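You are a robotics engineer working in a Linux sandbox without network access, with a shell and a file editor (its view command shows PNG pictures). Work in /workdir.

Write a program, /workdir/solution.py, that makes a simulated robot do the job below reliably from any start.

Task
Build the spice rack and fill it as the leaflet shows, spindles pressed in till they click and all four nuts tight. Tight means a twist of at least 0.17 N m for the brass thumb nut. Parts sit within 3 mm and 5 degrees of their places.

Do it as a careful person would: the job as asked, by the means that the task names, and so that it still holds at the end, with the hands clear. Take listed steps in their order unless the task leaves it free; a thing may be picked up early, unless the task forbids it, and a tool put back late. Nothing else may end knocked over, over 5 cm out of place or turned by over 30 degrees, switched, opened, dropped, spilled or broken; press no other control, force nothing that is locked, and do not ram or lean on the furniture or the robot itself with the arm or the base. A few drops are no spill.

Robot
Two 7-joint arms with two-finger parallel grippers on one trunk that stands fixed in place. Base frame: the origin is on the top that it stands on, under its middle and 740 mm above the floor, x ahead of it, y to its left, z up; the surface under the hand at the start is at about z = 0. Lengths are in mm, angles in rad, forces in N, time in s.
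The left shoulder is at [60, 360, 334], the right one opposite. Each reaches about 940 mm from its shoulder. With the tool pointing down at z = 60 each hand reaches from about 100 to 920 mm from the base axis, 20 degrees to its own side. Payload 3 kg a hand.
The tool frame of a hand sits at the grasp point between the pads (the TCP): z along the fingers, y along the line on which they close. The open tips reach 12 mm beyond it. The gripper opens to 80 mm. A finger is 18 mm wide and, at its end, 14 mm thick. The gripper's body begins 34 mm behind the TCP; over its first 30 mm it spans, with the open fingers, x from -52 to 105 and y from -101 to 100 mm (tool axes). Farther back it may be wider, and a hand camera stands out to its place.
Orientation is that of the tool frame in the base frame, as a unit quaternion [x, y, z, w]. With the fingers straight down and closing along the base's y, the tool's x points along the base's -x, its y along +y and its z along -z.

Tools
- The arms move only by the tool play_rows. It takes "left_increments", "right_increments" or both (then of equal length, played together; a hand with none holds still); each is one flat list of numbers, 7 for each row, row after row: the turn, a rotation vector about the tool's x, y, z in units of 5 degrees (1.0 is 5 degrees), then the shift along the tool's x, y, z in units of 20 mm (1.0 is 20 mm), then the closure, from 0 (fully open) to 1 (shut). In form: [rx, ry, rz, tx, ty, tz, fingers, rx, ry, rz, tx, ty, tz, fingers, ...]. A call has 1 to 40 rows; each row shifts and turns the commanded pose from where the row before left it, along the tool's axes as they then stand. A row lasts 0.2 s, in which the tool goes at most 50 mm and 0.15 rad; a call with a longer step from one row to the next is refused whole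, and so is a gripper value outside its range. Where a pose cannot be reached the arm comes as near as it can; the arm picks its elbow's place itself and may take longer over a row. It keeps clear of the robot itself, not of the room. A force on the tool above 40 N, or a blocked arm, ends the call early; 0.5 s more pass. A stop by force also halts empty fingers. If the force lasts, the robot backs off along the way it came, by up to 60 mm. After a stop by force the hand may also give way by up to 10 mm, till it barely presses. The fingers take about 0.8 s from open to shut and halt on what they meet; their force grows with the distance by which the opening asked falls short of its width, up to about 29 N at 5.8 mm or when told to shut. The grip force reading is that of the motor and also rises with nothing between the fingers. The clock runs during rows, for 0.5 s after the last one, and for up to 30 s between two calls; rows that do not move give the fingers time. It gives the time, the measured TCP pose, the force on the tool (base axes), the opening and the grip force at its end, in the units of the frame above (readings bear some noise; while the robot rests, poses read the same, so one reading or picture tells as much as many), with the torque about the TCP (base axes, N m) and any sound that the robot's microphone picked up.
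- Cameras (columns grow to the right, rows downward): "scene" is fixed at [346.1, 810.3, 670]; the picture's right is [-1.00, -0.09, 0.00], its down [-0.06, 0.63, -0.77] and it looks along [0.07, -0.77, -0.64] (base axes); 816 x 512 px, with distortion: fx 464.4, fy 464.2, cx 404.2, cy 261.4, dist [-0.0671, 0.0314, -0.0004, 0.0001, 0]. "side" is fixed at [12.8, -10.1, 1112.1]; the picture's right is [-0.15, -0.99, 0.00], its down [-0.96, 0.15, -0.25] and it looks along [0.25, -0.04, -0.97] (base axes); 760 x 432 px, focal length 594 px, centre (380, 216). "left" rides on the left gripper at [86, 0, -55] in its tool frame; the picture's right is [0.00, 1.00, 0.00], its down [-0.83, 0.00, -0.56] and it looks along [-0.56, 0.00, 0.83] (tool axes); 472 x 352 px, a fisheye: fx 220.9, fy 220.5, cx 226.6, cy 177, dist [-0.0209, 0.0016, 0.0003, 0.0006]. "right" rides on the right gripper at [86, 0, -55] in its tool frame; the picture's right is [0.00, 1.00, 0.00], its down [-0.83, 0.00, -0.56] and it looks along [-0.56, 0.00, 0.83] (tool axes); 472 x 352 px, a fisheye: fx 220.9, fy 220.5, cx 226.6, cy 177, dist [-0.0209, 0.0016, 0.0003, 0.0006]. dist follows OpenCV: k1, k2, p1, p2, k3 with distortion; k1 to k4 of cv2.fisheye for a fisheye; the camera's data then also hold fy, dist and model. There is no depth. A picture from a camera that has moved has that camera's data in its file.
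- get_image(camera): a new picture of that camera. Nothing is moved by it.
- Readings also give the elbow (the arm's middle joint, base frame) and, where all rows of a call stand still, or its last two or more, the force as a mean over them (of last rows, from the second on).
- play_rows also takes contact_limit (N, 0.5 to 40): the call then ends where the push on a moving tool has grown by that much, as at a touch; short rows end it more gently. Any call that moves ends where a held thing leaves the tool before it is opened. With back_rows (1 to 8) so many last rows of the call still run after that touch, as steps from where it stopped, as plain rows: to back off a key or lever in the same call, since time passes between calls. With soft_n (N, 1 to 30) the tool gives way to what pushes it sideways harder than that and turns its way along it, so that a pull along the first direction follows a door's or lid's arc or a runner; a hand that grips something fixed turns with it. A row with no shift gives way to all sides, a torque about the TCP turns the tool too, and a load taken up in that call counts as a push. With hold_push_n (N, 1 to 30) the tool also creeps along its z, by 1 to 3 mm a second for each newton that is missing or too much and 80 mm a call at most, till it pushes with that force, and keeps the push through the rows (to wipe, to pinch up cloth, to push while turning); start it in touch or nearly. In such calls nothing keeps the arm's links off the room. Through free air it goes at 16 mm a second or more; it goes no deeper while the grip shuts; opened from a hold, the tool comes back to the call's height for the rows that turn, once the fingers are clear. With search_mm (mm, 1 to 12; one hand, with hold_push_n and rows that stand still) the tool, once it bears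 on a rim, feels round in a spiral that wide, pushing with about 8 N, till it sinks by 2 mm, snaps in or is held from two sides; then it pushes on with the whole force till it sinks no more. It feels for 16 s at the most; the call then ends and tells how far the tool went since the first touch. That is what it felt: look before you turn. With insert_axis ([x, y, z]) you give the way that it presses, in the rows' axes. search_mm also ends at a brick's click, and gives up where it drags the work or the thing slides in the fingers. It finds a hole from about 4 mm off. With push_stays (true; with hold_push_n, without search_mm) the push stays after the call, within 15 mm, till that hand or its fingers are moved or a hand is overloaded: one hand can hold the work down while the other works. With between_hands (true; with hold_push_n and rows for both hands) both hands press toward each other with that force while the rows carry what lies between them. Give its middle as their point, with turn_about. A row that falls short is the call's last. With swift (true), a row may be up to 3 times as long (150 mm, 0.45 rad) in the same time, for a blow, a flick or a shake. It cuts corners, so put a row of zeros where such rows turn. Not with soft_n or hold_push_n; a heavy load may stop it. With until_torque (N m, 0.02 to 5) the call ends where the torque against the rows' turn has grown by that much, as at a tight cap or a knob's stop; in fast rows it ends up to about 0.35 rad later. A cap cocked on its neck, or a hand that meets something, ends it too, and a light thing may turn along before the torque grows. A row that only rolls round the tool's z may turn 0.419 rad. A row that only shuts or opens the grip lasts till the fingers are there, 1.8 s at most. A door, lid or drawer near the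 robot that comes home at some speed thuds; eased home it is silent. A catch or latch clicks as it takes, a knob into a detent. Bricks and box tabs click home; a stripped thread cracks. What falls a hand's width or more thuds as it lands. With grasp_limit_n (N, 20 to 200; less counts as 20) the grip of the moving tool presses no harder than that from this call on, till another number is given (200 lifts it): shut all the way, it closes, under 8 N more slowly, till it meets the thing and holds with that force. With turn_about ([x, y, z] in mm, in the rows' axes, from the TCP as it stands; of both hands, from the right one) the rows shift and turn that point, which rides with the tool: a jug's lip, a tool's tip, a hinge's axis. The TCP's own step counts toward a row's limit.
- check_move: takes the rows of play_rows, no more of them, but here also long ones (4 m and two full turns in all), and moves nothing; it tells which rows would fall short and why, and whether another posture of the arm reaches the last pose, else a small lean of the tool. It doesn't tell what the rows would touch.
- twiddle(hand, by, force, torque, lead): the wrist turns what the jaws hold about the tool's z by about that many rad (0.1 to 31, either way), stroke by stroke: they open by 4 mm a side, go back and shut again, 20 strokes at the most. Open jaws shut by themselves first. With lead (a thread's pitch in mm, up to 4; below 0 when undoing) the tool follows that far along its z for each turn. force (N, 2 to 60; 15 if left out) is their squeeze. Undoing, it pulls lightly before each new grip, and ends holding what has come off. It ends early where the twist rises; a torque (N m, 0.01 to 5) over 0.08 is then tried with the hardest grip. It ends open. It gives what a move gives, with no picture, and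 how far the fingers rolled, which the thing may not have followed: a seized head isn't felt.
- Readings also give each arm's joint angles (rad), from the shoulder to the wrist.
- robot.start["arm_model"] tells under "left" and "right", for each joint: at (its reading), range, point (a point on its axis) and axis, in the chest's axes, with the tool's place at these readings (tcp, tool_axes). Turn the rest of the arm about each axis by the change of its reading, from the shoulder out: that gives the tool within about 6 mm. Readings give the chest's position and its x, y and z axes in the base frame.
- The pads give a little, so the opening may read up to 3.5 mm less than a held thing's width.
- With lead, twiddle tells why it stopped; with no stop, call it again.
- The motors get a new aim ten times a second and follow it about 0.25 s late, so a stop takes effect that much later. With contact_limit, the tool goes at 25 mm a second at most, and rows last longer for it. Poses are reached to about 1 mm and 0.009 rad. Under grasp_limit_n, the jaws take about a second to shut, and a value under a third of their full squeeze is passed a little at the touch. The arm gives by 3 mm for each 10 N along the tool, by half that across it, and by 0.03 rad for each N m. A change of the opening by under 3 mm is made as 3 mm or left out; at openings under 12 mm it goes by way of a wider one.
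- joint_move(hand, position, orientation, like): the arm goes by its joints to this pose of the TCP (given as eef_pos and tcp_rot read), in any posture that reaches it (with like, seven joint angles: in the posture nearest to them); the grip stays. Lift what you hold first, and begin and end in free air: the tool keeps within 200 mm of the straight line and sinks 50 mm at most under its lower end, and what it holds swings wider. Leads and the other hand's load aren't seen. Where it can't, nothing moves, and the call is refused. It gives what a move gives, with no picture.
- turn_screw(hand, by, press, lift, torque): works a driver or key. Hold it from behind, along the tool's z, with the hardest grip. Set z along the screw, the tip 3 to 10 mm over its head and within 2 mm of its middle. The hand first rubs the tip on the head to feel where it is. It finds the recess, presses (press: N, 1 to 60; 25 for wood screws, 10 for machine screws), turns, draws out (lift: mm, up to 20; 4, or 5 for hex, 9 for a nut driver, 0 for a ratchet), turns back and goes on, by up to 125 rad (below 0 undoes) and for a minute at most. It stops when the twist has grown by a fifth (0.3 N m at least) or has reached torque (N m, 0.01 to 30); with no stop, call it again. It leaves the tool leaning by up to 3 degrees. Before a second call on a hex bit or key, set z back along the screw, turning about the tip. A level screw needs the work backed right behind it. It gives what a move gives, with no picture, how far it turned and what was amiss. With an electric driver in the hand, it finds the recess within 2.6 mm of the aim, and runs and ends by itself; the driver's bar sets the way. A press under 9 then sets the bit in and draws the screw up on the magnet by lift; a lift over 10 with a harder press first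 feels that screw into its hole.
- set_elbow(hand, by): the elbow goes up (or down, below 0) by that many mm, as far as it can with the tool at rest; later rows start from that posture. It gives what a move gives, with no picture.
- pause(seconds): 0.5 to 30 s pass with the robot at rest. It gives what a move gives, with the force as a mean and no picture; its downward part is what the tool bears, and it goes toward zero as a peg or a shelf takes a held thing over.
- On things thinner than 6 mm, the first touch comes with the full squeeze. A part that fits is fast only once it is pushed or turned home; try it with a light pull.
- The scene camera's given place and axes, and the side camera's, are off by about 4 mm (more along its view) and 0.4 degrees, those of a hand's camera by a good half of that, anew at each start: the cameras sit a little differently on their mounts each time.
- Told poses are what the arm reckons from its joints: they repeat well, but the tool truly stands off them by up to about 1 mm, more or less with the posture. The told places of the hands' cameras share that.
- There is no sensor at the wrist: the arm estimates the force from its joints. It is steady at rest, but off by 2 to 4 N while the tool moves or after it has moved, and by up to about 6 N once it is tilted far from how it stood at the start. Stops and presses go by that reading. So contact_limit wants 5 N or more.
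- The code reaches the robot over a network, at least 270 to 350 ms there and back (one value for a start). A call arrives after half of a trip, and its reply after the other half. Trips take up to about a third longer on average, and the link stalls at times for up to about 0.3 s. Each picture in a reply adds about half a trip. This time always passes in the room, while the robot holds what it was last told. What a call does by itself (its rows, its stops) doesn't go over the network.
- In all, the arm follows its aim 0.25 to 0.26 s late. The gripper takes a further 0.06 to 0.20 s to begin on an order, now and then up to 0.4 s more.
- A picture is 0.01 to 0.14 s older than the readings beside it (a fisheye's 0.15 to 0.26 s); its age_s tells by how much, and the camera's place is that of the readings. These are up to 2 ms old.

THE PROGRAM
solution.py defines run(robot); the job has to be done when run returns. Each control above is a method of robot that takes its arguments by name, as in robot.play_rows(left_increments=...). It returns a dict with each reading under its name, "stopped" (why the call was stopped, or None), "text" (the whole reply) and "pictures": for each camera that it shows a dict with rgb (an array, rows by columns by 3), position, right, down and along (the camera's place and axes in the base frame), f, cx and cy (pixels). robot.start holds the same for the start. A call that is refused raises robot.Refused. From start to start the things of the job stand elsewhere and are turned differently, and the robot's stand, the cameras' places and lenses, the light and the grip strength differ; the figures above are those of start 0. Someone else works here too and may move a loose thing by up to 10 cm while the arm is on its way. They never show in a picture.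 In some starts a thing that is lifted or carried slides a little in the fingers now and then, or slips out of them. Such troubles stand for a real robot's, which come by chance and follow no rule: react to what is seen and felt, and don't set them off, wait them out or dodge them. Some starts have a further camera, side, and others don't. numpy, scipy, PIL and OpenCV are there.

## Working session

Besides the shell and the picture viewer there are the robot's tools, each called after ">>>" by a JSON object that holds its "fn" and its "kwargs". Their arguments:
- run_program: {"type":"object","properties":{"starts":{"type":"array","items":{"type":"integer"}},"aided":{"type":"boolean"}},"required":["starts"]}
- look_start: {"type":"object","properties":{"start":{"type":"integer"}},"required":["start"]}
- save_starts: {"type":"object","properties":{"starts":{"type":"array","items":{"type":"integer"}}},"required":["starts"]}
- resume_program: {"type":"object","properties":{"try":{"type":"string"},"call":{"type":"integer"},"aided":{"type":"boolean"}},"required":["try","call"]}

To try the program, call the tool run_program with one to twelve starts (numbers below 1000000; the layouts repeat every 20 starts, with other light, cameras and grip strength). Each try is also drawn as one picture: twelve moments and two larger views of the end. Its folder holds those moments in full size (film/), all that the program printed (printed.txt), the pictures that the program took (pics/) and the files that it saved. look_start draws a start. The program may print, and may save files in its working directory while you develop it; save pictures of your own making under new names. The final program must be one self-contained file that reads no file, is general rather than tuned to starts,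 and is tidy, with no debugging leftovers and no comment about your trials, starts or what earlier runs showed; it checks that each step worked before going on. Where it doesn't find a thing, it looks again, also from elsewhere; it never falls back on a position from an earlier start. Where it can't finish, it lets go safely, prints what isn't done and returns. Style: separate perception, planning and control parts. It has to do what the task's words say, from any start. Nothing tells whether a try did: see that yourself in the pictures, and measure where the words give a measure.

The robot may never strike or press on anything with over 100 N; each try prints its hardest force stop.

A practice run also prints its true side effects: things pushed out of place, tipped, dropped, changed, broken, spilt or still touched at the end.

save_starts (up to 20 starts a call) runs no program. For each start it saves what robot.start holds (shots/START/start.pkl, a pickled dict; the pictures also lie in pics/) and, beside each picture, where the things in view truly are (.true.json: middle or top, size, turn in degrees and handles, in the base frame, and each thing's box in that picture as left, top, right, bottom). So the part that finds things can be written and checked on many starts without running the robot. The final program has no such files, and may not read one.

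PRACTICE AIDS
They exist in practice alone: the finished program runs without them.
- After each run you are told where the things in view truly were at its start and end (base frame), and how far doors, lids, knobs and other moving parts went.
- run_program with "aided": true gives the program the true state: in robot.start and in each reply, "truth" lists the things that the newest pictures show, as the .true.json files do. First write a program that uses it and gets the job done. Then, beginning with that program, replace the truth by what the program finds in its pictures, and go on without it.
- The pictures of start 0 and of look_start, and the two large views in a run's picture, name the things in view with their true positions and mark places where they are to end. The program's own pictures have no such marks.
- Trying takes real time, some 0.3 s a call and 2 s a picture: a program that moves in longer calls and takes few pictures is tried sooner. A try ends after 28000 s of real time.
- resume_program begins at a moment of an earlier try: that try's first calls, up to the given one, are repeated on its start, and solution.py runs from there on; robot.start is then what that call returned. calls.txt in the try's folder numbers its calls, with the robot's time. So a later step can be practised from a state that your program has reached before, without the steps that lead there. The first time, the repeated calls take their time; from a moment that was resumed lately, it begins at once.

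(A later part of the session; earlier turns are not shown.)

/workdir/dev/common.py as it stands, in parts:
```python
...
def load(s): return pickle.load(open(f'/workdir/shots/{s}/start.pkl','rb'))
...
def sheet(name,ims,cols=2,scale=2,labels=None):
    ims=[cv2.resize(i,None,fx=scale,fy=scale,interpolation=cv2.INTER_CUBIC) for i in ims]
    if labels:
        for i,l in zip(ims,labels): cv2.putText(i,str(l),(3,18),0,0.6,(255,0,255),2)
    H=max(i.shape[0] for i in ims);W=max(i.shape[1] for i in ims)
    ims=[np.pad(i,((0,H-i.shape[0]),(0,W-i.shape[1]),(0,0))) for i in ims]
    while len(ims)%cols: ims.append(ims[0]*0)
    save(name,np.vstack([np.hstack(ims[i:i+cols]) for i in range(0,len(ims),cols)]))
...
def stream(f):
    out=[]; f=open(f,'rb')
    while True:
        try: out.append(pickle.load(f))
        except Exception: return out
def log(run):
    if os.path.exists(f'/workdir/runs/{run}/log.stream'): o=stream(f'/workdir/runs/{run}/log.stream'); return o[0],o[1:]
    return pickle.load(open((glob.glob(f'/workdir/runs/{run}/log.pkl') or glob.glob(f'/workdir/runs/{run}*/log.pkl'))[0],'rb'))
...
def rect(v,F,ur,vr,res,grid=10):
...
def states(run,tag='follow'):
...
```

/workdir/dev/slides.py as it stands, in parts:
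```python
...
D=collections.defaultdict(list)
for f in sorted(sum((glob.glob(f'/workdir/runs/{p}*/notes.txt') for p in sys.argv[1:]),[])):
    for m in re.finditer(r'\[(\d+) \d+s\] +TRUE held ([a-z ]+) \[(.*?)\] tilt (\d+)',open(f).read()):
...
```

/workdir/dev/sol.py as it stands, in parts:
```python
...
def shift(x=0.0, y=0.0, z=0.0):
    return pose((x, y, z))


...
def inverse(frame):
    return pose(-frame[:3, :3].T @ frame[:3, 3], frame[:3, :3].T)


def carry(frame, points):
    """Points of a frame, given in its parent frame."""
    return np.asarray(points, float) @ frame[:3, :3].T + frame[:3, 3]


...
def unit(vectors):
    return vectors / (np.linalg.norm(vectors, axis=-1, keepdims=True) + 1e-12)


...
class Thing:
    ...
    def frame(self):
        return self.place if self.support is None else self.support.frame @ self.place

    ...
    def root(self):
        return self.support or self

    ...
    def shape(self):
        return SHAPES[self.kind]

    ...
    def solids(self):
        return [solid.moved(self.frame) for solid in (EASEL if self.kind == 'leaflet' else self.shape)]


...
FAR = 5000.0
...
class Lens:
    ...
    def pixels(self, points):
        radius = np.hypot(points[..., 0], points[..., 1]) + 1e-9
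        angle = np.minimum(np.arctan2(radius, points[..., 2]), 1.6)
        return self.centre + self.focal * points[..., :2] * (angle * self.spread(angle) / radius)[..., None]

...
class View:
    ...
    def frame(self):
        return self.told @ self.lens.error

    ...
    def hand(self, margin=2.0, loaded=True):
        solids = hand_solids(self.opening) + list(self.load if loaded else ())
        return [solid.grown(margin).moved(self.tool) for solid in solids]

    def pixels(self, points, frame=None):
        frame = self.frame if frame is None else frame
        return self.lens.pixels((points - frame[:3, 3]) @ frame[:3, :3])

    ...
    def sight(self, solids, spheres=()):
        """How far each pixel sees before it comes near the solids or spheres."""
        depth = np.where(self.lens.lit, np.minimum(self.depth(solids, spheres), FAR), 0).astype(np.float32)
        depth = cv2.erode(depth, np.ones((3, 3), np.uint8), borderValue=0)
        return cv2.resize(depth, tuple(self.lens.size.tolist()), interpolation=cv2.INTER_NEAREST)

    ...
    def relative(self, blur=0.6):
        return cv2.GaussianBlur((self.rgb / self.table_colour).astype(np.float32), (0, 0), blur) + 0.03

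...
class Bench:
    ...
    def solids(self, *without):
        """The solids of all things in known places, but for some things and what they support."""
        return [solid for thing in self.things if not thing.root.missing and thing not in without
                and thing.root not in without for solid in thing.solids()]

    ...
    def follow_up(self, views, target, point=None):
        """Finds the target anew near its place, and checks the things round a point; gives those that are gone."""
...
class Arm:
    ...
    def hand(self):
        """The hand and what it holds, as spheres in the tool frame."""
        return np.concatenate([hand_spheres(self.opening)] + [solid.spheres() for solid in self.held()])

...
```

>>> {"fn": "run_program", "kwargs": {"starts": [112,105,108,100,115,107], "aided": true}}

```text
start 112: the program ran to its end; ended at 1355 s after 696 calls; force stops 1, the hardest at 40 N; side effects: none; picture: runs/031_start112/film.png
truly, at the start (base frame, mm): rack shelf board middle [288.0, 40.0, 45.0], turned -90.0 degrees; end board middle [285.0, 238.0, 25.0], turned -117.0 degrees; end board middle [420.0, -11.0, 25.0], turned -97.0 degrees; bored rail middle [340.0, 399.0, 5.0], turned -2.0 degrees; grooved rail middle [337.0, 510.0, 5.0], turned -17.0 degrees; back board middle [379.0, -265.0, 46.0], turned 33.0 degrees; paprika jar middle [211.0, -249.0, 46.0], turned -89.0 degrees; turmeric jar middle [121.0, 91.0, 46.0], turned -156.0 degrees; oregano jar middle [193.0, -418.0, 46.0], turned -134.0 degrees; pepper jar middle [433.0, 103.0, 46.0], turned -3.0 degrees; gallery spindle middle [311.0, -252.0, 40.0], turned -57.0 degrees; gallery spindle middle [353.0, -225.0, 40.0], turned -57.0 degrees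; gallery spindle middle [395.0, -197.0, 40.0], turned -57.0 degrees; brass thumb nut middle [395.0, 180.0, 9.0], turned -48.0 degrees; brass thumb nut middle [78.0, 229.0, 9.0], turned -154.0 degrees; brass thumb nut middle [281.0, 344.0, 9.0], turned 15.0 degrees
truly, at the end (base frame, mm): rack shelf board middle [291.0, 43.0, 45.0], turned -90.0 degrees; end board middle [285.0, 238.0, 25.0], turned -117.0 degrees; end board middle [432.0, -10.0, 25.0], turned -95.0 degrees; bored rail middle [340.0, 399.0, 5.0], turned -2.0 degrees; grooved rail middle [337.0, 510.0, 5.0], turned -17.0 degrees; back board middle [353.0, 43.0, 16.0], turned -90.0 degrees; paprika jar middle [211.0, -249.0, 46.0], turned -89.0 degrees; turmeric jar middle [121.0, 91.0, 46.0], turned -156.0 degrees; oregano jar middle [193.0, -418.0, 46.0], turned -134.0 degrees; pepper jar middle [433.0, 103.0, 46.0], turned -3.0 degrees; gallery spindle middle [298.0, -26.0, 23.0], turned 178.0 degrees; gallery spindle middle [267.0, -4.0, 52.0], turned -31.0 degrees; gallery spindle middle [259.0, 71.0, 52.0], turned -17.0 degrees; brass thumb nut middle [395.0, 180.0, 9.0], turned -48.0 degrees; brass thumb nut middle [78.0, 229.0, 9.0], turned -154.0 degrees; brass thumb nut middle [281.0, 344.0, 9.0], turned 15.0 degrees
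[288] GAVE UP spindle: not found: spindle
[465] GAVE UP spindle: not found: spindle
[686] GAVE UP spindle: the jaws did not close on the spindle
Not done: spindle, spindle, spindle, end board, end board, grooved rail, bored rail, nut, nut, nut, nut, red jar, yellow jar, green jar, black jar
calls 696 sim 1355 real 792 cpu 169

start 105: the program ran to its end; ended at 1327 s after 765 calls; force stops 0; side effects: none; picture: runs/031_start105/film.png
truly, at the start (base frame, mm): rack shelf board middle [304.0, -175.0, 45.0], turned 91.0 degrees; end board middle [219.0, 65.0, 25.0], turned -4.0 degrees; end board middle [211.0, -658.0, 25.0], turned 65.0 degrees; bored rail middle [169.0, 200.0, 5.0], turned 2.0 degrees; grooved rail middle [463.0, 222.0, 5.0], turned -10.0 degrees; back board middle [365.0, -500.0, 46.0], turned 16.0 degrees; paprika jar middle [435.0, -293.0, 46.0], turned 48.0 degrees; turmeric jar middle [454.0, 82.0, 46.0], turned -27.0 degrees; oregano jar middle [196.0, -395.0, 46.0], turned -108.0 degrees; pepper jar middle [483.0, -92.0, 46.0], turned 116.0 degrees; gallery spindle middle [304.0, -467.0, 40.0], turned -74.0 degrees; gallery spindle middle [352.0, -454.0, 40.0], turned -74.0 degrees; gallery spindle middle [400.0, -440.0, 40.0], turned -74.0 degrees; brass thumb nut middle [326.0, 96.0, 9.0], turned 74.0 degrees; brass thumb nut middle [368.0, 42.0, 9.0], turned 121.0 degrees; brass thumb nut middle [64.0, 112.0, 9.0], turned 78.0 degrees
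truly, at the end (base frame, mm): rack shelf board middle [341.0, -140.0, 45.0], turned 91.0 degrees; end board middle [219.0, 65.0, 25.0], turned -4.0 degrees; end board middle [211.0, -658.0, 25.0], turned 65.0 degrees; bored rail middle [169.0, 200.0, 5.0], turned 2.0 degrees; grooved rail middle [463.0, 222.0, 5.0], turned -10.0 degrees; back board middle [303.0, -141.0, 42.0], turned 91.0 degrees; paprika jar middle [435.0, -293.0, 46.0], turned 48.0 degrees; turmeric jar middle [454.0, 82.0, 46.0], turned -27.0 degrees; oregano jar middle [196.0, -395.0, 46.0], turned -108.0 degrees; pepper jar middle [483.0, -92.0, 46.0], turned 116.0 degrees; gallery spindle middle [367.0, -461.0, 50.0], turned -59.0 degrees; gallery spindle middle [328.0, -469.0, 50.0], turned -86.0 degrees; gallery spindle middle [374.0, -161.0, 52.0], turned -27.0 degrees; brass thumb nut middle [326.0, 96.0, 9.0], turned 74.0 degrees; brass thumb nut middle [368.0, 42.0, 9.0], turned 121.0 degrees; brass thumb nut middle [64.0, 112.0, 9.0], turned 78.0 degrees
[306] GAVE UP spindle: not found: spindle
[522] GAVE UP spindle: not found: spindle
[758] GAVE UP spindle: not found: spindle
Not done: spindle, spindle, spindle, end board, end board, grooved rail, bored rail, nut, nut, nut, nut, red jar, yellow jar, green jar, black jar
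calls 765 sim 1327 real 730 cpu 95

start 108: the program ran to its end; ended at 883 s after 448 calls; force stops 0; side effects: none; picture: runs/031_start108/film.png
truly, at the start (base frame, mm): rack shelf board middle [307.0, -143.0, 45.0], turned -97.0 degrees; end board middle [177.0, -103.0, 25.0], turned 133.0 degrees; end board middle [247.0, -399.0, 25.0], turned 165.0 degrees; bored rail middle [268.0, 168.0, 5.0], turned 2.0 degrees; grooved rail middle [310.0, 317.0, 5.0], turned 172.0 degrees; back board middle [428.0, -478.0, 46.0], turned 12.0 degrees; paprika jar middle [102.0, -617.0, 46.0], turned 56.0 degrees; turmeric jar middle [437.0, -91.0, 46.0], turned 157.0 degrees; oregano jar middle [185.0, -528.0, 46.0], turned 84.0 degrees; pepper jar middle [348.0, -350.0, 46.0], turned 70.0 degrees; gallery spindle middle [369.0, -441.0, 40.0], turned -78.0 degrees; gallery spindle middle [418.0, -431.0, 40.0], turned -78.0 degrees; gallery spindle middle [467.0, -420.0, 40.0], turned -78.0 degrees; brass thumb nut middle [315.0, 58.0, 9.0], turned 28.0 degrees; brass thumb nut middle [359.0, 104.0, 9.0], turned 11.0 degrees; brass thumb nut middle [259.0, 89.0, 9.0], turned 72.0 degrees
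truly, at the end (base frame, mm): rack shelf board middle [340.0, -120.0, 45.0], turned -82.0 degrees; end board middle [177.0, -103.0, 25.0], turned 133.0 degrees; end board middle [247.0, -399.0, 25.0], turned 165.0 degrees; bored rail middle [268.0, 168.0, 5.0], turned 2.0 degrees; grooved rail middle [310.0, 317.0, 5.0], turned 172.0 degrees; back board middle [378.0, -115.0, 42.0], turned 98.0 degrees; paprika jar middle [102.0, -617.0, 46.0], turned 56.0 degrees; turmeric jar middle [437.0, -91.0, 46.0], turned 157.0 degrees; oregano jar middle [185.0, -528.0, 46.0], turned 84.0 degrees; pepper jar middle [348.0, -350.0, 46.0], turned 70.0 degrees; gallery spindle middle [333.0, -236.0, 25.0], turned 10.0 degrees; gallery spindle middle [344.0, -102.0, 22.0], turned 37.0 degrees; gallery spindle middle [314.0, -69.0, 52.0], turned -22.0 degrees; brass thumb nut middle [315.0, 58.0, 9.0], turned 28.0 degrees; brass thumb nut middle [359.0, 104.0, 9.0], turned 11.0 degrees; brass thumb nut middle [259.0, 89.0, 9.0], turned 72.0 degrees
[304] GAVE UP spindle: not found: spindle
[414] GAVE UP spindle: the fingers met something above the spindle
[441] GAVE UP spindle: no hand gets the spindle to its place
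Not done: spindle, spindle, spindle, end board, end board, grooved rail, bored rail, nut, nut, nut, nut, red jar, yellow jar, green jar, black jar
calls 448 sim 883 real 529 cpu 94

start 100: the program ran to its end; ended at 1372 s after 716 calls; force stops 0; side effects: none; picture: runs/031_start100/film.png
truly, at the start (base frame, mm): rack shelf board middle [252.0, -32.0, 45.0], turned -9.0 degrees; end board middle [245.0, 220.0, 25.0], turned 98.0 degrees; end board middle [356.0, -181.0, 25.0], turned -16.0 degrees; bored rail middle [462.0, 411.0, 5.0], turned -168.0 degrees; grooved rail middle [365.0, 300.0, 5.0], turned 14.0 degrees; back board middle [288.0, -383.0, 46.0], turned 13.0 degrees; paprika jar middle [472.0, -439.0, 46.0], turned -28.0 degrees; turmeric jar middle [189.0, 154.0, 46.0], turned 121.0 degrees; oregano jar middle [384.0, -507.0, 46.0], turned 46.0 degrees; pepper jar middle [411.0, -283.0, 46.0], turned -167.0 degrees; gallery spindle middle [228.0, -348.0, 40.0], turned -77.0 degrees; gallery spindle middle [277.0, -336.0, 40.0], turned -77.0 degrees; gallery spindle middle [325.0, -325.0, 40.0], turned -77.0 degrees; brass thumb nut middle [365.0, 77.0, 9.0], turned 70.0 degrees; brass thumb nut middle [433.0, 57.0, 9.0], turned -80.0 degrees; brass thumb nut middle [195.0, 93.0, 9.0], turned 92.0 degrees
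truly, at the end (base frame, mm): rack shelf board middle [262.0, -35.0, 45.0], turned -98.0 degrees; end board middle [245.0, 220.0, 25.0], turned 98.0 degrees; end board middle [356.0, -181.0, 25.0], turned -16.0 degrees; bored rail middle [462.0, 411.0, 5.0], turned -168.0 degrees; grooved rail middle [365.0, 300.0, 5.0], turned 14.0 degrees; back board middle [299.0, -40.0, 42.0], turned 82.0 degrees; paprika jar middle [472.0, -439.0, 46.0], turned -28.0 degrees; turmeric jar middle [189.0, 154.0, 46.0], turned 121.0 degrees; oregano jar middle [384.0, -507.0, 46.0], turned 46.0 degrees; pepper jar middle [411.0, -283.0, 46.0], turned -167.0 degrees; gallery spindle middle [291.0, -335.0, 50.0], turned -29.0 degrees; gallery spindle middle [219.0, -105.0, 52.0], turned -37.0 degrees; gallery spindle middle [256.0, -47.0, 23.0], turned 5.0 degrees; brass thumb nut middle [365.0, 77.0, 9.0], turned 70.0 degrees; brass thumb nut middle [433.0, 57.0, 9.0], turned -80.0 degrees; brass thumb nut middle [195.0, 93.0, 9.0], turned 92.0 degrees
[304] GAVE UP spindle: not found: spindle
[563] GAVE UP spindle: the fingers met something above the spindle
[707] GAVE UP spindle: no hand gets the spindle to its place
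Not done: spindle, spindle, spindle, end board, end board, grooved rail, bored rail, nut, nut, nut, nut, red jar, yellow jar, green jar, black jar
calls 716 sim 1372 real 752 cpu 128

start 115: the program ran to its end; ended at 1280 s after 704 calls; force stops 1, the hardest at 40 N; side effects: none; picture: runs/031_start115/film.png
truly, at the start (base frame, mm): rack shelf board middle [314.0, 48.0, 45.0], turned -85.0 degrees; end board middle [168.0, 78.0, 25.0], turned -127.0 degrees; end board middle [415.0, -437.0, 25.0], turned 33.0 degrees; bored rail middle [314.0, 359.0, 5.0], turned 1.0 degrees; grooved rail middle [355.0, 424.0, 5.0], turned -170.0 degrees; back board middle [274.0, -297.0, 46.0], turned -21.0 degrees; paprika jar middle [472.0, -56.0, 46.0], turned 30.0 degrees; turmeric jar middle [467.0, 37.0, 46.0], turned -3.0 degrees; oregano jar middle [149.0, -43.0, 46.0], turned 149.0 degrees; pepper jar middle [286.0, -437.0, 46.0], turned 171.0 degrees; gallery spindle middle [244.0, -234.0, 40.0], turned -111.0 degrees; gallery spindle middle [291.0, -252.0, 40.0], turned -111.0 degrees; gallery spindle middle [338.0, -270.0, 40.0], turned -111.0 degrees; brass thumb nut middle [331.0, 285.0, 9.0], turned -131.0 degrees; brass thumb nut middle [475.0, 311.0, 9.0], turned -37.0 degrees; brass thumb nut middle [399.0, 305.0, 9.0], turned 170.0 degrees
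truly, at the end (base frame, mm): rack shelf board middle [314.0, 49.0, 45.0], turned -84.0 degrees; end board middle [168.0, 78.0, 25.0], turned -127.0 degrees; end board middle [415.0, -437.0, 25.0], turned 33.0 degrees; bored rail middle [314.0, 359.0, 5.0], turned 1.0 degrees; grooved rail middle [355.0, 424.0, 5.0], turned -170.0 degrees; back board middle [351.0, 52.0, 42.0], turned 96.0 degrees; paprika jar middle [472.0, -56.0, 46.0], turned 30.0 degrees; turmeric jar middle [467.0, 37.0, 46.0], turned -3.0 degrees; oregano jar middle [149.0, -43.0, 46.0], turned 149.0 degrees; pepper jar middle [286.0, -437.0, 46.0], turned 171.0 degrees; gallery spindle middle [338.0, -203.0, 7.0], turned -109.0 degrees; gallery spindle middle [295.0, 8.0, 25.0], turned -85.0 degrees; gallery spindle middle [319.0, -177.0, 7.0], turned 73.0 degrees; brass thumb nut middle [331.0, 285.0, 9.0], turned -131.0 degrees; brass thumb nut middle [475.0, 311.0, 9.0], turned -37.0 degrees; brass thumb nut middle [399.0, 305.0, 9.0], turned 170.0 degrees
[282] GAVE UP spindle: not found: spindle
[498] GAVE UP spindle: not found: spindle
[694] GAVE UP spindle: the jaws did not close on the spindle
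Not done: spindle, spindle, spindle, end board, end board, grooved rail, bored rail, nut, nut, nut, nut, red jar, yellow jar, green jar, black jar
calls 704 sim 1280 real 690 cpu 95

start 107: the program ran to its end; ended at 1273 s after 678 calls; force stops 1, the hardest at 40 N; side effects: none; picture: runs/031_start107/film.png
truly, at the start (base frame, mm): rack shelf board middle [269.0, 144.0, 45.0], turned -92.0 degrees; end board middle [380.0, 255.0, 25.0], turned -144.0 degrees; end board middle [98.0, 85.0, 25.0], turned -44.0 degrees; bored rail middle [526.0, 432.0, 5.0], turned 16.0 degrees; grooved rail middle [334.0, 575.0, 5.0], turned 170.0 degrees; back board middle [414.0, -118.0, 46.0], turned 30.0 degrees; paprika jar middle [318.0, -274.0, 46.0], turned 84.0 degrees; turmeric jar middle [521.0, 327.0, 46.0], turned 128.0 degrees; oregano jar middle [509.0, -245.0, 46.0], turned 140.0 degrees; pepper jar middle [215.0, -160.0, 46.0], turned 117.0 degrees; gallery spindle middle [347.0, -101.0, 40.0], turned -60.0 degrees; gallery spindle middle [390.0, -76.0, 40.0], turned -60.0 degrees; gallery spindle middle [434.0, -51.0, 40.0], turned -60.0 degrees; brass thumb nut middle [172.0, 240.0, 9.0], turned -52.0 degrees; brass thumb nut middle [321.0, 427.0, 9.0], turned 14.0 degrees; brass thumb nut middle [381.0, 108.0, 9.0], turned 127.0 degrees
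truly, at the end (base frame, mm): rack shelf board middle [289.0, 100.0, 45.0], turned -90.0 degrees; end board middle [380.0, 255.0, 25.0], turned -144.0 degrees; end board middle [98.0, 85.0, 25.0], turned -44.0 degrees; bored rail middle [526.0, 432.0, 5.0], turned 16.0 degrees; grooved rail middle [334.0, 575.0, 5.0], turned 170.0 degrees; back board middle [327.0, 100.0, 42.0], turned 90.0 degrees; paprika jar middle [318.0, -274.0, 46.0], turned 84.0 degrees; turmeric jar middle [521.0, 327.0, 46.0], turned 128.0 degrees; oregano jar middle [509.0, -245.0, 46.0], turned 140.0 degrees; pepper jar middle [215.0, -160.0, 46.0], turned 117.0 degrees; gallery spindle middle [275.0, 3.0, 23.0], turned 104.0 degrees; gallery spindle middle [270.0, 186.0, 44.0], turned -31.0 degrees; gallery spindle middle [415.0, -78.0, 50.0], turned -60.0 degrees; brass thumb nut middle [172.0, 240.0, 9.0], turned -52.0 degrees; brass thumb nut middle [321.0, 427.0, 9.0], turned 14.0 degrees; brass thumb nut middle [381.0, 108.0, 9.0], turned 127.0 degrees
[313] GAVE UP spindle: not found: spindle
[526] GAVE UP spindle: not found: spindle
[667] GAVE UP spindle: the jaws did not close on the spindle
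Not done: spindle, spindle, spindle, end board, end board, grooved rail, bored rail, nut, nut, nut, nut, red jar, yellow jar, green jar, black jar
calls 678 sim 1273 real 685 cpu 95
```

```bash
cd /workdir/dev && grep -H "DROP\|SETBACK\|GAVE\|stance [1-9]\|Traceback\|force on the tool passed\|  grip" ../runs/031_start*/notes.txt | grep -v "dropped\|not found: spindle$" | grep -v "grip 12\.[0-9] miss\|grip 8\.[0-9]\|grip 13\.[0-9] miss" | sed 's/..\/runs\/031_start//; s/notes.txt//' | cut -c1-130; grep -c . lmc1.txt; grep FAIL lmc1.txt | cut -c1-200
```

```text
100/:[117 230s] DROP over shelf [-41. -26.] -> [-40. -26.  52.] tilt 0 yaw 89
100/:[333 615s] DROP over shelf [ -2. -34.] -> [  0. -99.   7.] tilt 90 yaw 89
100/:[356 650s] spindle by left cost 3.8 stance 2 tilt 0.0>0.0 x -7 to [464. 136.]
100/:[383 705s] spindle by right cost 2.5 stance 2 tilt 0.8>0.8 x -10
100/:[412 764s] DROP over shelf [ 42. -22.] -> [17. -6. 22.] tilt 76 yaw 37
100/:[412 764s] spindle by left cost 5.8 stance 1 tilt 0.1>0.1 x -8 to [464. 116.]
100/:[440 818s] spindle by right cost 2.6 stance 1 tilt 0.8>0.8 x -10
100/:[449 836s] SETBACK the way down is not as planned
100/:[449 836s] spindle by right cost 2.9 stance 2 tilt 0.1>0.1 x -8 to [464. 116.]
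100/:[472 882s] spindle by right cost 2.6 stance 2 tilt 0.8>0.8 x -10
100/:[497 930s] DROP over shelf [-9. -5.] -> [ 8. -4. 24.] tilt 107 yaw 191
100/:[497 930s] spindle by left cost 6.2 stance 1 tilt 0.1>0.1 x -8 to [464. 136.]
100/:[509 956s] SETBACK the fingers met something above the spindle
100/:[510 957s] spindle by right cost 6.3 stance 1 tilt 0.1>0.1 x -8 to [464. 136.]
100/:[523 984s] SETBACK the fingers met something above the spindle
100/:[524 986s] spindle by right cost 6.3 stance 1 tilt 0.1>0.1 x -8 to [464. 136.]
100/:[532 1003s] SETBACK the fingers met something above the spindle
100/:[533 1004s] spindle by right cost 6.4 stance 1 tilt 0.1>0.1 x -8 to [464. 136.]
100/:[541 1020s] SETBACK the fingers met something above the spindle
100/:[542 1022s] spindle by left cost 6.5 stance 1 tilt 0.1>0.1 x -8 to [464. 136.]
100/:[554 1048s] SETBACK the fingers met something above the spindle
100/:[555 1049s] spindle by left cost 6.7 stance 1 tilt 0.1>0.1 x -8 to [464. 136.]
100/:[563 1066s] SETBACK the fingers met something above the spindle
100/:[563 1066s] GAVE UP spindle: the fingers met something above the spindle
100/:[577 1090s] SETBACK a pose was out of reach of the left arm
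100/:[601 1133s] DROP over holder [15. 46.] -> [ 51. 338.  24.] tilt 107 yaw 79
100/:[601 1133s] spindle by left cost 8.1 stance 1 tilt 0.5>0.5 x -10 to [464. 136.]
100/:[613 1161s]   grip 58.0
100/:[613 1161s] SETBACK the jaws did not close on the spindle
100/:[615 1164s] spindle by left cost 8.1 stance 1 tilt 0.5>0.5 x -10 to [464. 184.]
100/:[629 1195s]   grip 58.0
100/:[629 1195s] SETBACK the jaws did not close on the spindle
100/:[655 1236s] spindle by right cost 3.4 stance 2 tilt 0.3>0.3 x -9 to [464. 136.]
100/:[680 1292s] spindle by right cost 2.6 stance 2 tilt 0.8>0.8 x -10
100/:[707 1344s] DROP over shelf [ 76. -32.] -> [13. -3. 23.] tilt 104 yaw 193
100/:[707 1344s] SETBACK no hand gets the spindle to its place
100/:[707 1344s] SETBACK no hand gets the spindle to its place
100/:[707 1344s] SETBACK no hand gets the spindle to its place
100/:[707 1344s] SETBACK no hand gets the spindle to its place
100/:[707 1344s] GAVE UP spindle: no hand gets the spindle to its place
105/:[116 224s] DROP over shelf [-21. -33.] -> [-22. -32.  52.] tilt 1 yaw -29
105/:[330 588s] DROP over holder [-26.  40.] -> [-27.  40.  50.] tilt 0 yaw -12
105/:[535 935s] SETBACK the fingers met something above the spindle
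105/:[564 988s] DROP over holder [14. 38.] -> [12. 37. 50.] tilt 0 yaw 15
107/:[123 245s] DROP over shelf [-85. -16.] -> [-86. -18.  44.] tilt 0 yaw 148
107/:[339 634s] DROP over holder [21. 35.] -> [21. 36. 50.] tilt 0 yaw 0
107/:[551 1001s] DROP over shelf [ 79. -21.] -> [102.   4.  24.] tilt 73 yaw 207
107/:[551 1001s] spindle by right cost 6.5 stance 1 tilt 0.2>0.2 x -9 to [460.  26.]
107/:[561 1026s]   grip 55.8
107/:[561 1026s] SETBACK the jaws did not close on the spindle
107/:[563 1029s] spindle by left cost 6.5 stance 1 tilt 0.2>0.2 x -9 to [504.  -4.]
107/:[578 1065s]   grip 56.2
107/:[578 1065s] SETBACK the jaws did not close on the spindle
107/:[580 1068s] spindle by right cost 6.6 stance 1 tilt 0.2>0.2 x -9 to [504.  -4.]
107/:[598 1108s]   grip 55.8
107/:[598 1108s] SETBACK the jaws did not close on the spindle
107/:[600 1112s] spindle by left cost 6.9 stance 1 tilt 0.2>0.2 x -9 to [504.  -4.]
107/:[616 1145s]   grip 55.8
107/:[616 1145s] SETBACK the jaws did not close on the spindle
107/:[618 1148s] spindle by right cost 7.0 stance 1 tilt 0.2>0.2 x -9 to [504.  -4.]
107/:[633 1180s]     play_rows: stopped in row 1 (right hand): the force on the tool passed its limit at 40 N (the readings are fr
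107/:[633 1180s] SETBACK the right arm did not get there: stopped in row 1 (right hand): the force on the tool passed its limit at
107/:[635 1184s] spindle by right cost 7.3 stance 1 tilt 0.2>0.2 x -9 to [504.  -4.]
107/:[648 1212s]   grip 12.1
107/:[648 1212s] SETBACK the jaws did not close on the spindle
107/:[650 1216s] spindle by left cost 7.4 stance 1 tilt 0.2>0.2 x -9 to [460.  26.]
107/:[667 1254s]   grip 12.1
107/:[667 1254s] SETBACK the jaws did not close on the spindle
107/:[667 1254s] GAVE UP spindle: the jaws did not close on the spindle
108/:[114 235s] DROP over shelf [-54. -18.] -> [-54. -19.  52.] tilt 0 yaw 150
108/:[329 616s] DROP over shelf [-32. -23.] -> [-18.   6.  22.] tilt 77 yaw 209
108/:[329 616s] spindle by left cost 7.3 stance 1 tilt 0.4>0.4 x -9 to [564.  36.]
108/:[341 644s] SETBACK the fingers met something above the spindle
108/:[342 646s] spindle by left cost 7.4 stance 1 tilt 0.4>0.4 x -9 to [564.  36.]
108/:[350 664s] SETBACK the fingers met something above the spindle
108/:[351 666s] spindle by right cost 7.8 stance 1 tilt 0.4>0.4 x -9 to [564.  36.]
108/:[365 695s] SETBACK the fingers met something above the spindle
108/:[366 697s] spindle by right cost 7.8 stance 1 tilt 0.4>0.4 x -9 to [564.  36.]
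108/:[376 717s] SETBACK the fingers met something above the spindle
108/:[377 719s] spindle by left cost 7.8 stance 1 tilt 0.4>0.4 x -9 to [564.  36.]
108/:[390 750s] SETBACK the fingers met something above the spindle
108/:[391 751s] spindle by right cost 7.8 stance 1 tilt 0.4>0.4 x -9 to [564.  36.]
108/:[403 778s] SETBACK the fingers met something above the spindle
108/:[404 779s] spindle by right cost 8.2 stance 1 tilt 0.4>0.4 x -9 to [564.  36.]
108/:[414 803s] SETBACK the fingers met something above the spindle
108/:[414 803s] GAVE UP spindle: the fingers met something above the spindle
108/:[441 852s] DROP over shelf [ 81. -23.] -> [114. -23.  25.] tilt 90 yaw 182
108/:[441 852s] SETBACK no hand gets the spindle to its place
108/:[441 852s] SETBACK no hand gets the spindle to its place
108/:[441 852s] SETBACK no hand gets the spindle to its place
108/:[441 852s] SETBACK no hand gets the spindle to its place
108/:[441 852s] SETBACK no hand gets the spindle to its place
108/:[441 852s] SETBACK no hand gets the spindle to its place
108/:[441 852s] SETBACK no hand gets the spindle to its place
108/:[441 852s] GAVE UP spindle: no hand gets the spindle to its place
112/:[100 195s] DROP over shelf [-29. -32.] -> [-27. -32.  52.] tilt 1 yaw 162
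112/:[316 574s] DROP over holder [-46.  42.] -> [-46.  27.  30.] tilt 71 yaw -20
112/:[316 574s] spindle by left cost 5.8 stance 1 tilt 0.0>0.0 x -7 to [ 514. -120.]
112/:[325 596s]   grip 0.0
112/:[325 596s] SETBACK the jaws did not close on the spindle
112/:[327 599s] spindle by left cost 7.6 stance 1 tilt 0.4>0.4 x -9 to [ 200. -114.]
112/:[339 623s]   grip 0.0
112/:[339 623s] SETBACK the jaws did not close on the spindle
112/:[492 889s] DROP over shelf [ 62. -37.] -> [  18. -114.    7.] tilt 90 yaw 314
112/:[516 929s] spindle by left cost 5.6 stance 2 tilt 0.1>0.1 x -8 to [504. -96.]
112/:[526 977s] SETBACK the way down is not as planned
112/:[526 977s] spindle by right cost 4.5 stance 1 tilt 0.0>0.0 x -7 to [504. -96.]
112/:[554 1059s] spindle by left cost 8.5 stance 1 tilt 0.7>0.9 x -10
112/:[569 1090s]   grip 0.0
112/:[569 1090s] SETBACK the jaws did not close on the spindle
112/:[571 1094s] spindle by left cost 2.7 stance 1 tilt 0.7>0.7 x -10 to [440. -66.]
112/:[577 1108s] SETBACK the way down is not as planned
112/:[577 1108s] spindle by right cost 5.6 stance 1 tilt 0.5>1.1 x 10
112/:[614 1185s] DROP over shelf [ 46. -25.] -> [324.  37.  31.] tilt 69 yaw 200
112/:[614 1185s] spindle by left cost 4.1 stance 1 tilt 0.1>0.1 x 8 to [504. -96.]
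112/:[628 1222s]     play_rows: stopped in row 1 (left hand): the force on the tool passed its limit at 40 N (the readings are fro
112/:[628 1222s] SETBACK the left arm did not get there: stopped in row 1 (left hand): the force on the tool passed its limit at 4
112/:[630 1226s] spindle by left cost 4.4 stance 1 tilt 0.1>0.1 x -8 to [504. -96.]
112/:[642 1250s] SETBACK there is no place for the spindle
112/:[657 1277s] DROP over shelf [100. -12.] -> [70.  5. 23.] tilt 103 yaw 108
112/:[657 1277s] spindle by right cost 5.3 stance 1 tilt 0.0>0.0 x -7 to [504. -96.]
112/:[670 1304s]   grip 0.0
112/:[670 1304s] SETBACK the jaws did not close on the spindle
112/:[672 1308s] spindle by left cost 5.5 stance 1 tilt 0.0>0.0 x -7 to [504. -96.]
112/:[686 1337s]   grip 0.0
112/:[686 1337s] SETBACK the jaws did not close on the spindle
112/:[686 1337s] GAVE UP spindle: the jaws did not close on the spindle
115/:[95 184s] DROP over holder [26. 39.] -> [26. 38. 50.] tilt 0 yaw 0
115/:[310 559s] DROP over holder [42. 39.] -> [43. 39. 50.] tilt 0 yaw 0
115/:[527 929s] DROP over holder [-27.  36.] -> [-30.  20.  33.] tilt 66 yaw 56
115/:[527 929s] spindle by left cost 3.9 stance 1 tilt 0.8>0.8 x -10 to [ 464. -136.]
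115/:[534 944s] SETBACK the fingers met something above the spindle
115/:[535 946s] spindle by left cost 4.6 stance 1 tilt 0.8>0.8 x -10 to [ 464. -136.]
115/:[556 987s] spindle by left cost 2.6 stance 1 tilt 0.8>0.8 x -10
115/:[561 996s] SETBACK the way down is not as planned
115/:[561 996s] spindle by right cost 3.1 stance 2 tilt 0.1>0.1 x 8 to [ 464. -136.]
115/:[573 1023s]     play_rows: stopped in row 5 (right hand): the force on the tool passed its limit at 40 N (the readings are fr
115/:[588 1049s] spindle by left cost 2.6 stance 2 tilt 0.8>0.8 x -10
115/:[616 1104s] DROP over shelf [ 38. -10.] -> [40. -3. 22.] tilt 77 yaw -1
115/:[616 1104s] spindle by left cost 6.1 stance 1 tilt 0.1>0.1 x -8 to [ 464. -136.]
115/:[628 1131s]   grip 56.4
115/:[628 1131s] SETBACK the jaws did not close on the spindle
115/:[630 1134s] spindle by right cost 6.1 stance 1 tilt 0.0>0.0 x -7 to [ 464. -136.]
115/:[644 1165s]   grip 34.3
115/:[644 1165s] SETBACK the jaws did not close on the spindle
115/:[646 1169s] spindle by left cost 6.3 stance 1 tilt 0.1>0.1 x -8 to [ 464. -136.]
115/:[662 1200s]   grip 12.2
115/:[662 1200s] SETBACK the jaws did not close on the spindle
115/:[664 1204s] spindle by left cost 6.5 stance 1 tilt 0.1>0.1 x -8 to [ 464. -136.]
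115/:[676 1228s]   grip 12.2
115/:[676 1228s] SETBACK the jaws did not close on the spindle
115/:[678 1231s] spindle by right cost 6.6 stance 1 tilt 0.1>0.1 x -8 to [ 464. -136.]
115/:[694 1265s]   grip 12.2
115/:[694 1265s] SETBACK the jaws did not close on the spindle
115/:[694 1265s] GAVE UP spindle: the jaws did not close on the spindle
108
10 FAIL ['bored rail [[507, -1]]->[282, 1]'] Sshr0 grr5 162s
32 FAIL ['nut [[134, 439]]->[376, 388]'] Senr0 Snur0 Sshr2 60s
```

```bash
cd /workdir/dev && cat > tops.py <<'E'
from common import *
import sol,glob,sys
from sol import *
def samples(prefix=('031',)):
    for d in sorted(sum((glob.glob(f'/workdir/runs/{p}*') for p in prefix),[])):
        run=d.split('/')[-1]
        if not os.path.exists(d+'/tops.stream'): continue
        S={s[0][-1]:s for s in stream(d+'/tops.stream') if s[0]}
        for call,B,vs,target,A in states(run):
            if call in S and target is not None and target.kind==S[call][1]:
                B.follow_up(vs,target); t=S.pop(call)[2]
                yield run,call,B,vs,target,carry(inverse(target.frame),np.array(t['centre'],float)),t
if __name__=='__main__':
    sol.note=lambda *a:None
    out=[]
    for run,call,B,vs,sup,loc,t in samples():
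        if loc[2]>12 and abs(loc[1])<70 and abs(loc[0])<150: out.append((run,call,B,vs,sup,loc,t))
    pickle.dump(out,open('tops.pkl','wb')); print(len(out))
E
export OMP_NUM_THREADS=1 OPENBLAS_NUM_THREADS=1; python tops.py; cat > u5.py <<'E'
from common import *
import sol,sys
from sol import *
S=pickle.load(open('tops.pkl','rb')); ims=[];lab=[]
for i in map(int,sys.argv[1:]):
    run,call,B,vs,sup,loc,t=S[i]
    for v in (vs+vs)[:4]:
        ims.append(rect(v,sup.frame@shift(z=22),(-140,140),(-70,70),.8,0 or 1000)); lab.append(f'{i} {np.round(loc)}' if v is vs[0] else '')
sheet('o.png',ims,4,1,lab)
print([(i,s[4].kind[0],int(s[5][2])) for i,s in enumerate(S)])
E
python u5.py 0 1 2 3 4 5
```

```text
20
[(0, 's', 52), (1, 's', 21), (2, 's', 24), (3, 's', 22), (4, 's', 52), (5, 'h', 49), (6, 'h', 50), (7, 's', 44), (8, 'h', 50), (9, 's', 23), (10, 's', 52), (11, 's', 22), (12, 's', 24), (13, 's', 52), (14, 'h', 30), (15, 's', 23), (16, 'h', 50), (17, 'h', 49), (18, 'h', 33), (19, 's', 22)]
```

View /workdir/dev/o.png

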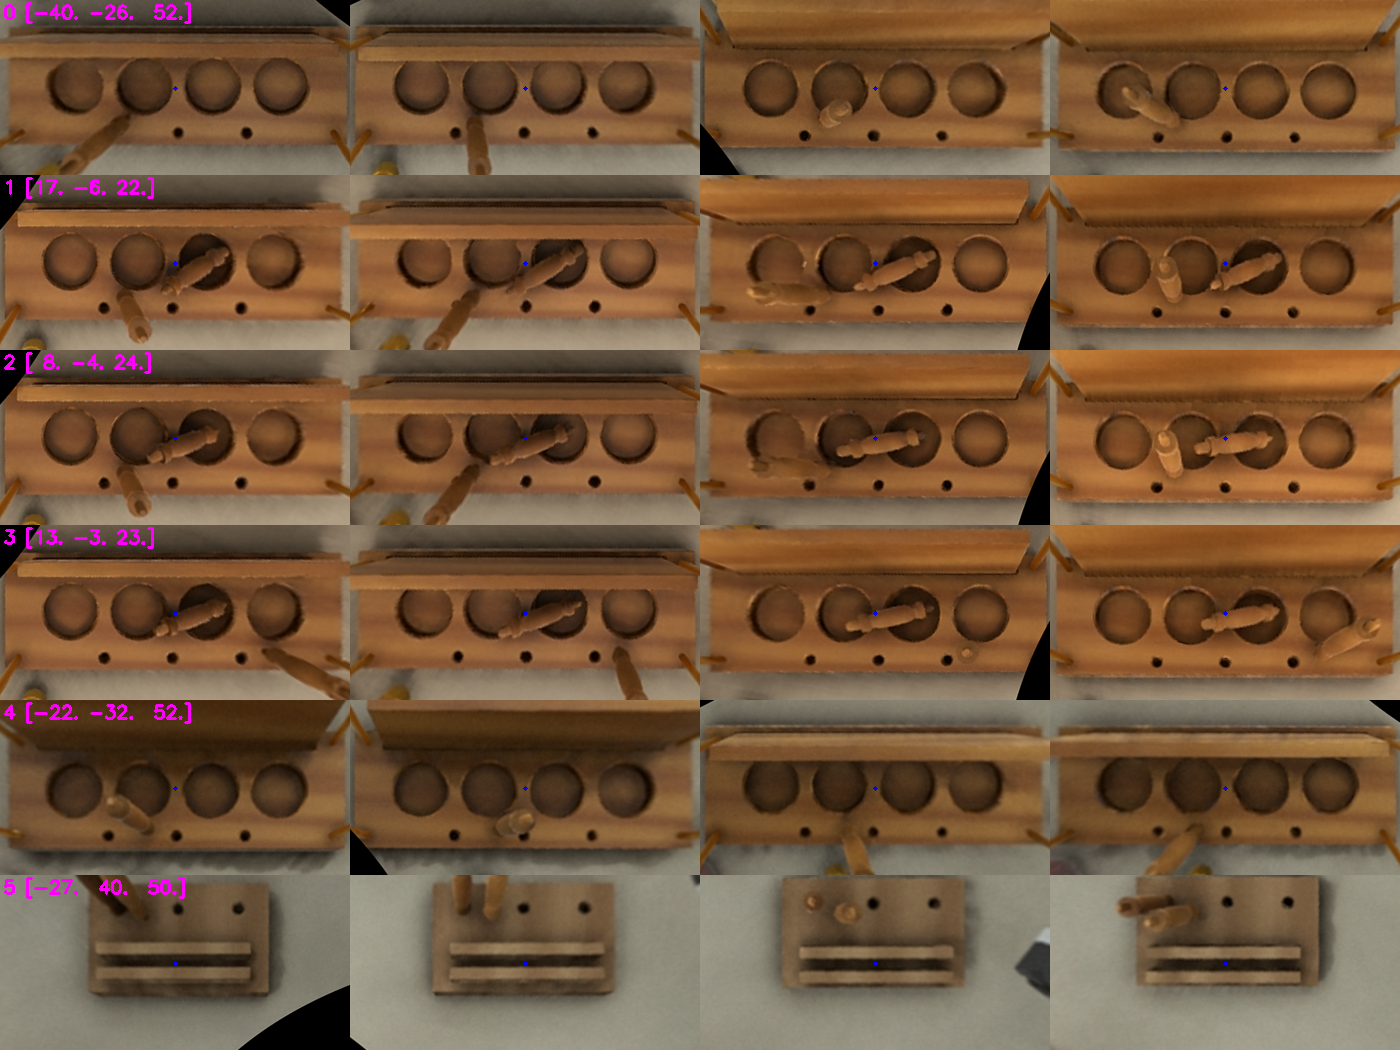

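```bash
cd /workdir/dev && cat > u6.py <<'E'
from common import *
import sol,sys,time
from sol import *
S=pickle.load(open('tops.pkl','rb'))
MODE=int(os.environ.get('M',0)); IN,OUT,CL=[float(x) for x in os.environ.get('P','3,9,.3').split(',')]
class Ridges:
    def __init__(s,views,others):
        s.views=views
        s.images=[np.log(v.relative()) for v in views]
        s.free=[(v.sight(v.hand(4.0)+others,v.limbs)==FAR).astype(np.float32) for v in views]
    def score(s,middles,axes):
        P=middles[:,None]+np.linspace(-21,21,7)[:,None]*axes[:,None]; total,weight=0,5.
        for v,im,fr in zip(s.views,s.images,s.free):
            ray=unit(P-v.eye); across=np.cross(ray,axes[:,None]); sine=np.linalg.norm(across,axis=-1)
            px=v.pixels(P); step=v.pixels(P+unit(across))-px
            Q=(px[None]+np.array([-OUT,-IN,IN,OUT])[:,None,None,None]*step).astype(np.float32)
            C=np.stack([np.concatenate([cv2.remap(im,q[i:i+30000],None,cv2.INTER_LINEAR) for i in range(0,len(q),30000)]) for q in Q]); F=np.concatenate([cv2.remap(fr,Q[1][i:i+30000],None,cv2.INTER_LINEAR) for i in range(0,len(px),30000)])
            a,b=C[1]-C[0],C[2]-C[3]
            if MODE==0: e=np.minimum(np.linalg.norm(a,axis=-1),np.linalg.norm(b,axis=-1))/1.7
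            else:
                f=lambda d:np.clip(d[...,0]+np.maximum(d[...,0]-d[...,2],0)*(MODE==2),-CL,CL)
                e=np.minimum(f(a),f(b)) if MODE<3 else (f(a)+f(b))/2 
            w=F*sine; total=total+(w*np.minimum(e,CL)).sum(1); weight=weight+w.sum(1)
        return total/weight
def find(vs,B,sup):
    R=Ridges(vs,B.fixed+[x for t in B.things if not t.root.missing for x in t.solids()[t is sup:]]); slab=sup.shape[0]; top=2*slab.half[2]; out=[]
    g=np.stack(np.meshgrid(*[np.arange(-h,h+1,3.) for h in slab.half[:2]],[0]),-1).reshape(-1,3)+slab.frame[:3,3]*(1,1,0)
    for z,A in((34,[(0,0,1.)]),(6,[(np.cos(a),np.sin(a),0) for a in np.arange(24)*np.pi/24])):
        M=carry(sup.frame,g+(0,0,top+z)); sc=np.array([R.score(M,np.tile(sup.frame[:3,:3]@a,(len(M),1))) for a in A])
        j,i=np.unravel_index(sc.argmax(),sc.shape); far=np.linalg.norm(g-g[i],axis=1)>25
        out.append((round(float(sc.max()),2),np.round(g[i,:2]).astype(int).tolist(),round(j*7.5),round(float(sc[:,far].max()),2)))
    return out
if __name__=='__main__':
  for i,(run,call,B,vs,sup,loc,t) in enumerate(S):
    t0=time.time(); print(i,run[9:],sup.kind[0],np.round(loc).astype(int),find(vs,B,sup),'%.0fs'%(time.time()-t0),flush=True)
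E
export OMP_NUM_THREADS=1 OPENBLAS_NUM_THREADS=1; M=0 python u6.py; M=2 python u6.py
```

```text
0 100 s [-40 -26  52] [(0.19, [-39, -24], 0, 0.12), (0.17, [63, 48], 0, 0.17)] 1s
1 100 s [17 -6 22] [(0.19, [-42, -24], 0, 0.14), (0.23, [18, -9], 38, 0.19)] 1s
2 100 s [ 8 -4 24] [(0.17, [-42, -27], 0, 0.13), (0.23, [9, -6], 22, 0.21)] 1s
3 100 s [13 -3 23] [(0.18, [72, -30], 0, 0.13), (0.22, [18, 6], 15, 0.19)] 1s
4 105 s [-22 -32  52] [(0.17, [-21, -33], 0, 0.12), (0.2, [78, 18], 0, 0.17)] 1s
5 105 h [-27  40  50] [(0.17, [-27, 42], 0, 0.11), (0.18, [27, -21], 172, 0.18)] 0s
6 105 h [12 37 50] [(0.17, [15, 39], 0, 0.16), (0.18, [24, -21], 172, 0.18)] 0s
7 107 s [-86 -18  44] [(0.18, [-87, -15], 0, 0.13), (0.17, [84, 48], 8, 0.16)] 1s
8 107 h [21 36 50] [(0.16, [21, 36], 0, 0.13), (0.21, [21, -21], 0, 0.2)] 1s
9 107 s [102   4  24] [(0.18, [-84, -15], 0, 0.15), (0.22, [105, 12], 0, 0.2)] 1s
10 108 s [-54 -19  52] [(0.18, [-54, -18], 0, 0.12), (0.17, [3, 48], 0, 0.17)] 1s
11 108 s [-18   6  22] [(0.18, [-57, -21], 0, 0.14), (0.25, [-18, 3], 52, 0.2)] 1s
12 108 s [114 -23  25] [(0.18, [-54, -18], 0, 0.13), (0.23, [96, -18], 0, 0.21)] 1s
13 112 s [-27 -32  52] [(0.19, [-27, -27], 0, 0.14), (0.18, [-42, -6], 120, 0.17)] 1s
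14 112 h [-46  27  30] [(0.13, [-30, 15], 0, 0.11), (0.21, [-36, 21], 90, 0.2)] 0s
15 112 s [70  5 23] [(0.18, [-27, -27], 0, 0.17), (0.23, [69, 6], 142, 0.18)] 1s
16 115 h [26 38 50] [(0.12, [24, 36], 0, 0.09), (0.18, [-27, 18], 0, 0.15)] 0s
17 115 h [43 39 50] [(0.14, [33, 45], 0, 0.09), (0.19, [-15, 18], 0, 0.16)] 0s
18 115 h [-30  20  33] [(0.16, [33, 42], 0, 0.1), (0.22, [-21, 21], 82, 0.17)] 0s
19 115 s [40 -3 22] [(0.15, [18, 12], 0, 0.13), (0.23, [27, -3], 0, 0.2)] 1s
0 100 s [-40 -26  52] [(0.12, [-42, -30], 0, 0.06), (0.12, [0, 9], 90, 0.11)] 1s
1 100 s [17 -6 22] [(0.13, [-42, -30], 0, 0.1), (0.23, [18, -6], 30, 0.13)] 1s
2 100 s [ 8 -4 24] [(0.13, [-42, -27], 0, 0.09), (0.24, [6, -6], 15, 0.13)] 1s
3 100 s [13 -3 23] [(0.13, [75, -33], 0, 0.1), (0.15, [54, 9], 90, 0.11)] 1s
4 105 s [-22 -32  52] [(0.16, [-21, -30], 0, 0.07), (0.17, [-54, 9], 90, 0.15)] 1s
5 105 h [-27  40  50] [(0.2, [-27, 42], 0, 0.06), (0.09, [69, 15], 98, 0.09)] 0s
6 105 h [12 37 50] [(0.2, [-27, 39], 0, 0.2), (0.1, [69, 9], 98, 0.08)] 0s
7 107 s [-86 -18  44] [(0.08, [54, 9], 0, 0.05), (0.12, [-54, 9], 90, 0.11)] 1s
8 107 h [21 36 50] [(0.16, [18, 36], 0, 0.05), (0.09, [3, 57], 0, 0.09)] 0s
9 107 s [102   4  24] [(0.07, [90, -6], 0, 0.06), (0.17, [99, 3], 15, 0.13)] 1s
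10 108 s [-54 -19  52] [(0.1, [-54, -18], 0, 0.08), (0.13, [0, 12], 90, 0.12)] 1s
11 108 s [-18   6  22] [(0.1, [-54, -21], 0, 0.08), (0.24, [-15, 9], 52, 0.15)] 1s
12 108 s [114 -23  25] [(0.12, [-54, -21], 0, 0.08), (0.21, [117, -24], 0, 0.15)] 1s
13 112 s [-27 -32  52] [(0.15, [-27, -33], 0, 0.08), (0.14, [-51, 12], 82, 0.12)] 1s
14 112 h [-46  27  30] [(0.04, [-39, 6], 0, 0.03), (0.21, [-48, 30], 82, 0.12)] 0s
15 112 s [70  5 23] [(0.13, [48, -24], 0, 0.12), (0.2, [75, 3], 150, 0.16)] 1s
16 115 h [26 38 50] [(0.19, [24, 39], 0, 0.04), (0.12, [69, 9], 98, 0.09)] 0s
17 115 h [43 39 50] [(0.13, [45, 39], 0, 0.06), (0.09, [69, 6], 90, 0.08)] 0s
18 115 h [-30  20  33] [(0.15, [45, 39], 0, 0.06), (0.2, [-33, 27], 75, 0.1)] 0s
19 115 s [40 -3 22] [(0.08, [6, -12], 0, 0.06), (0.23, [39, -3], 172, 0.15)] 1s
```

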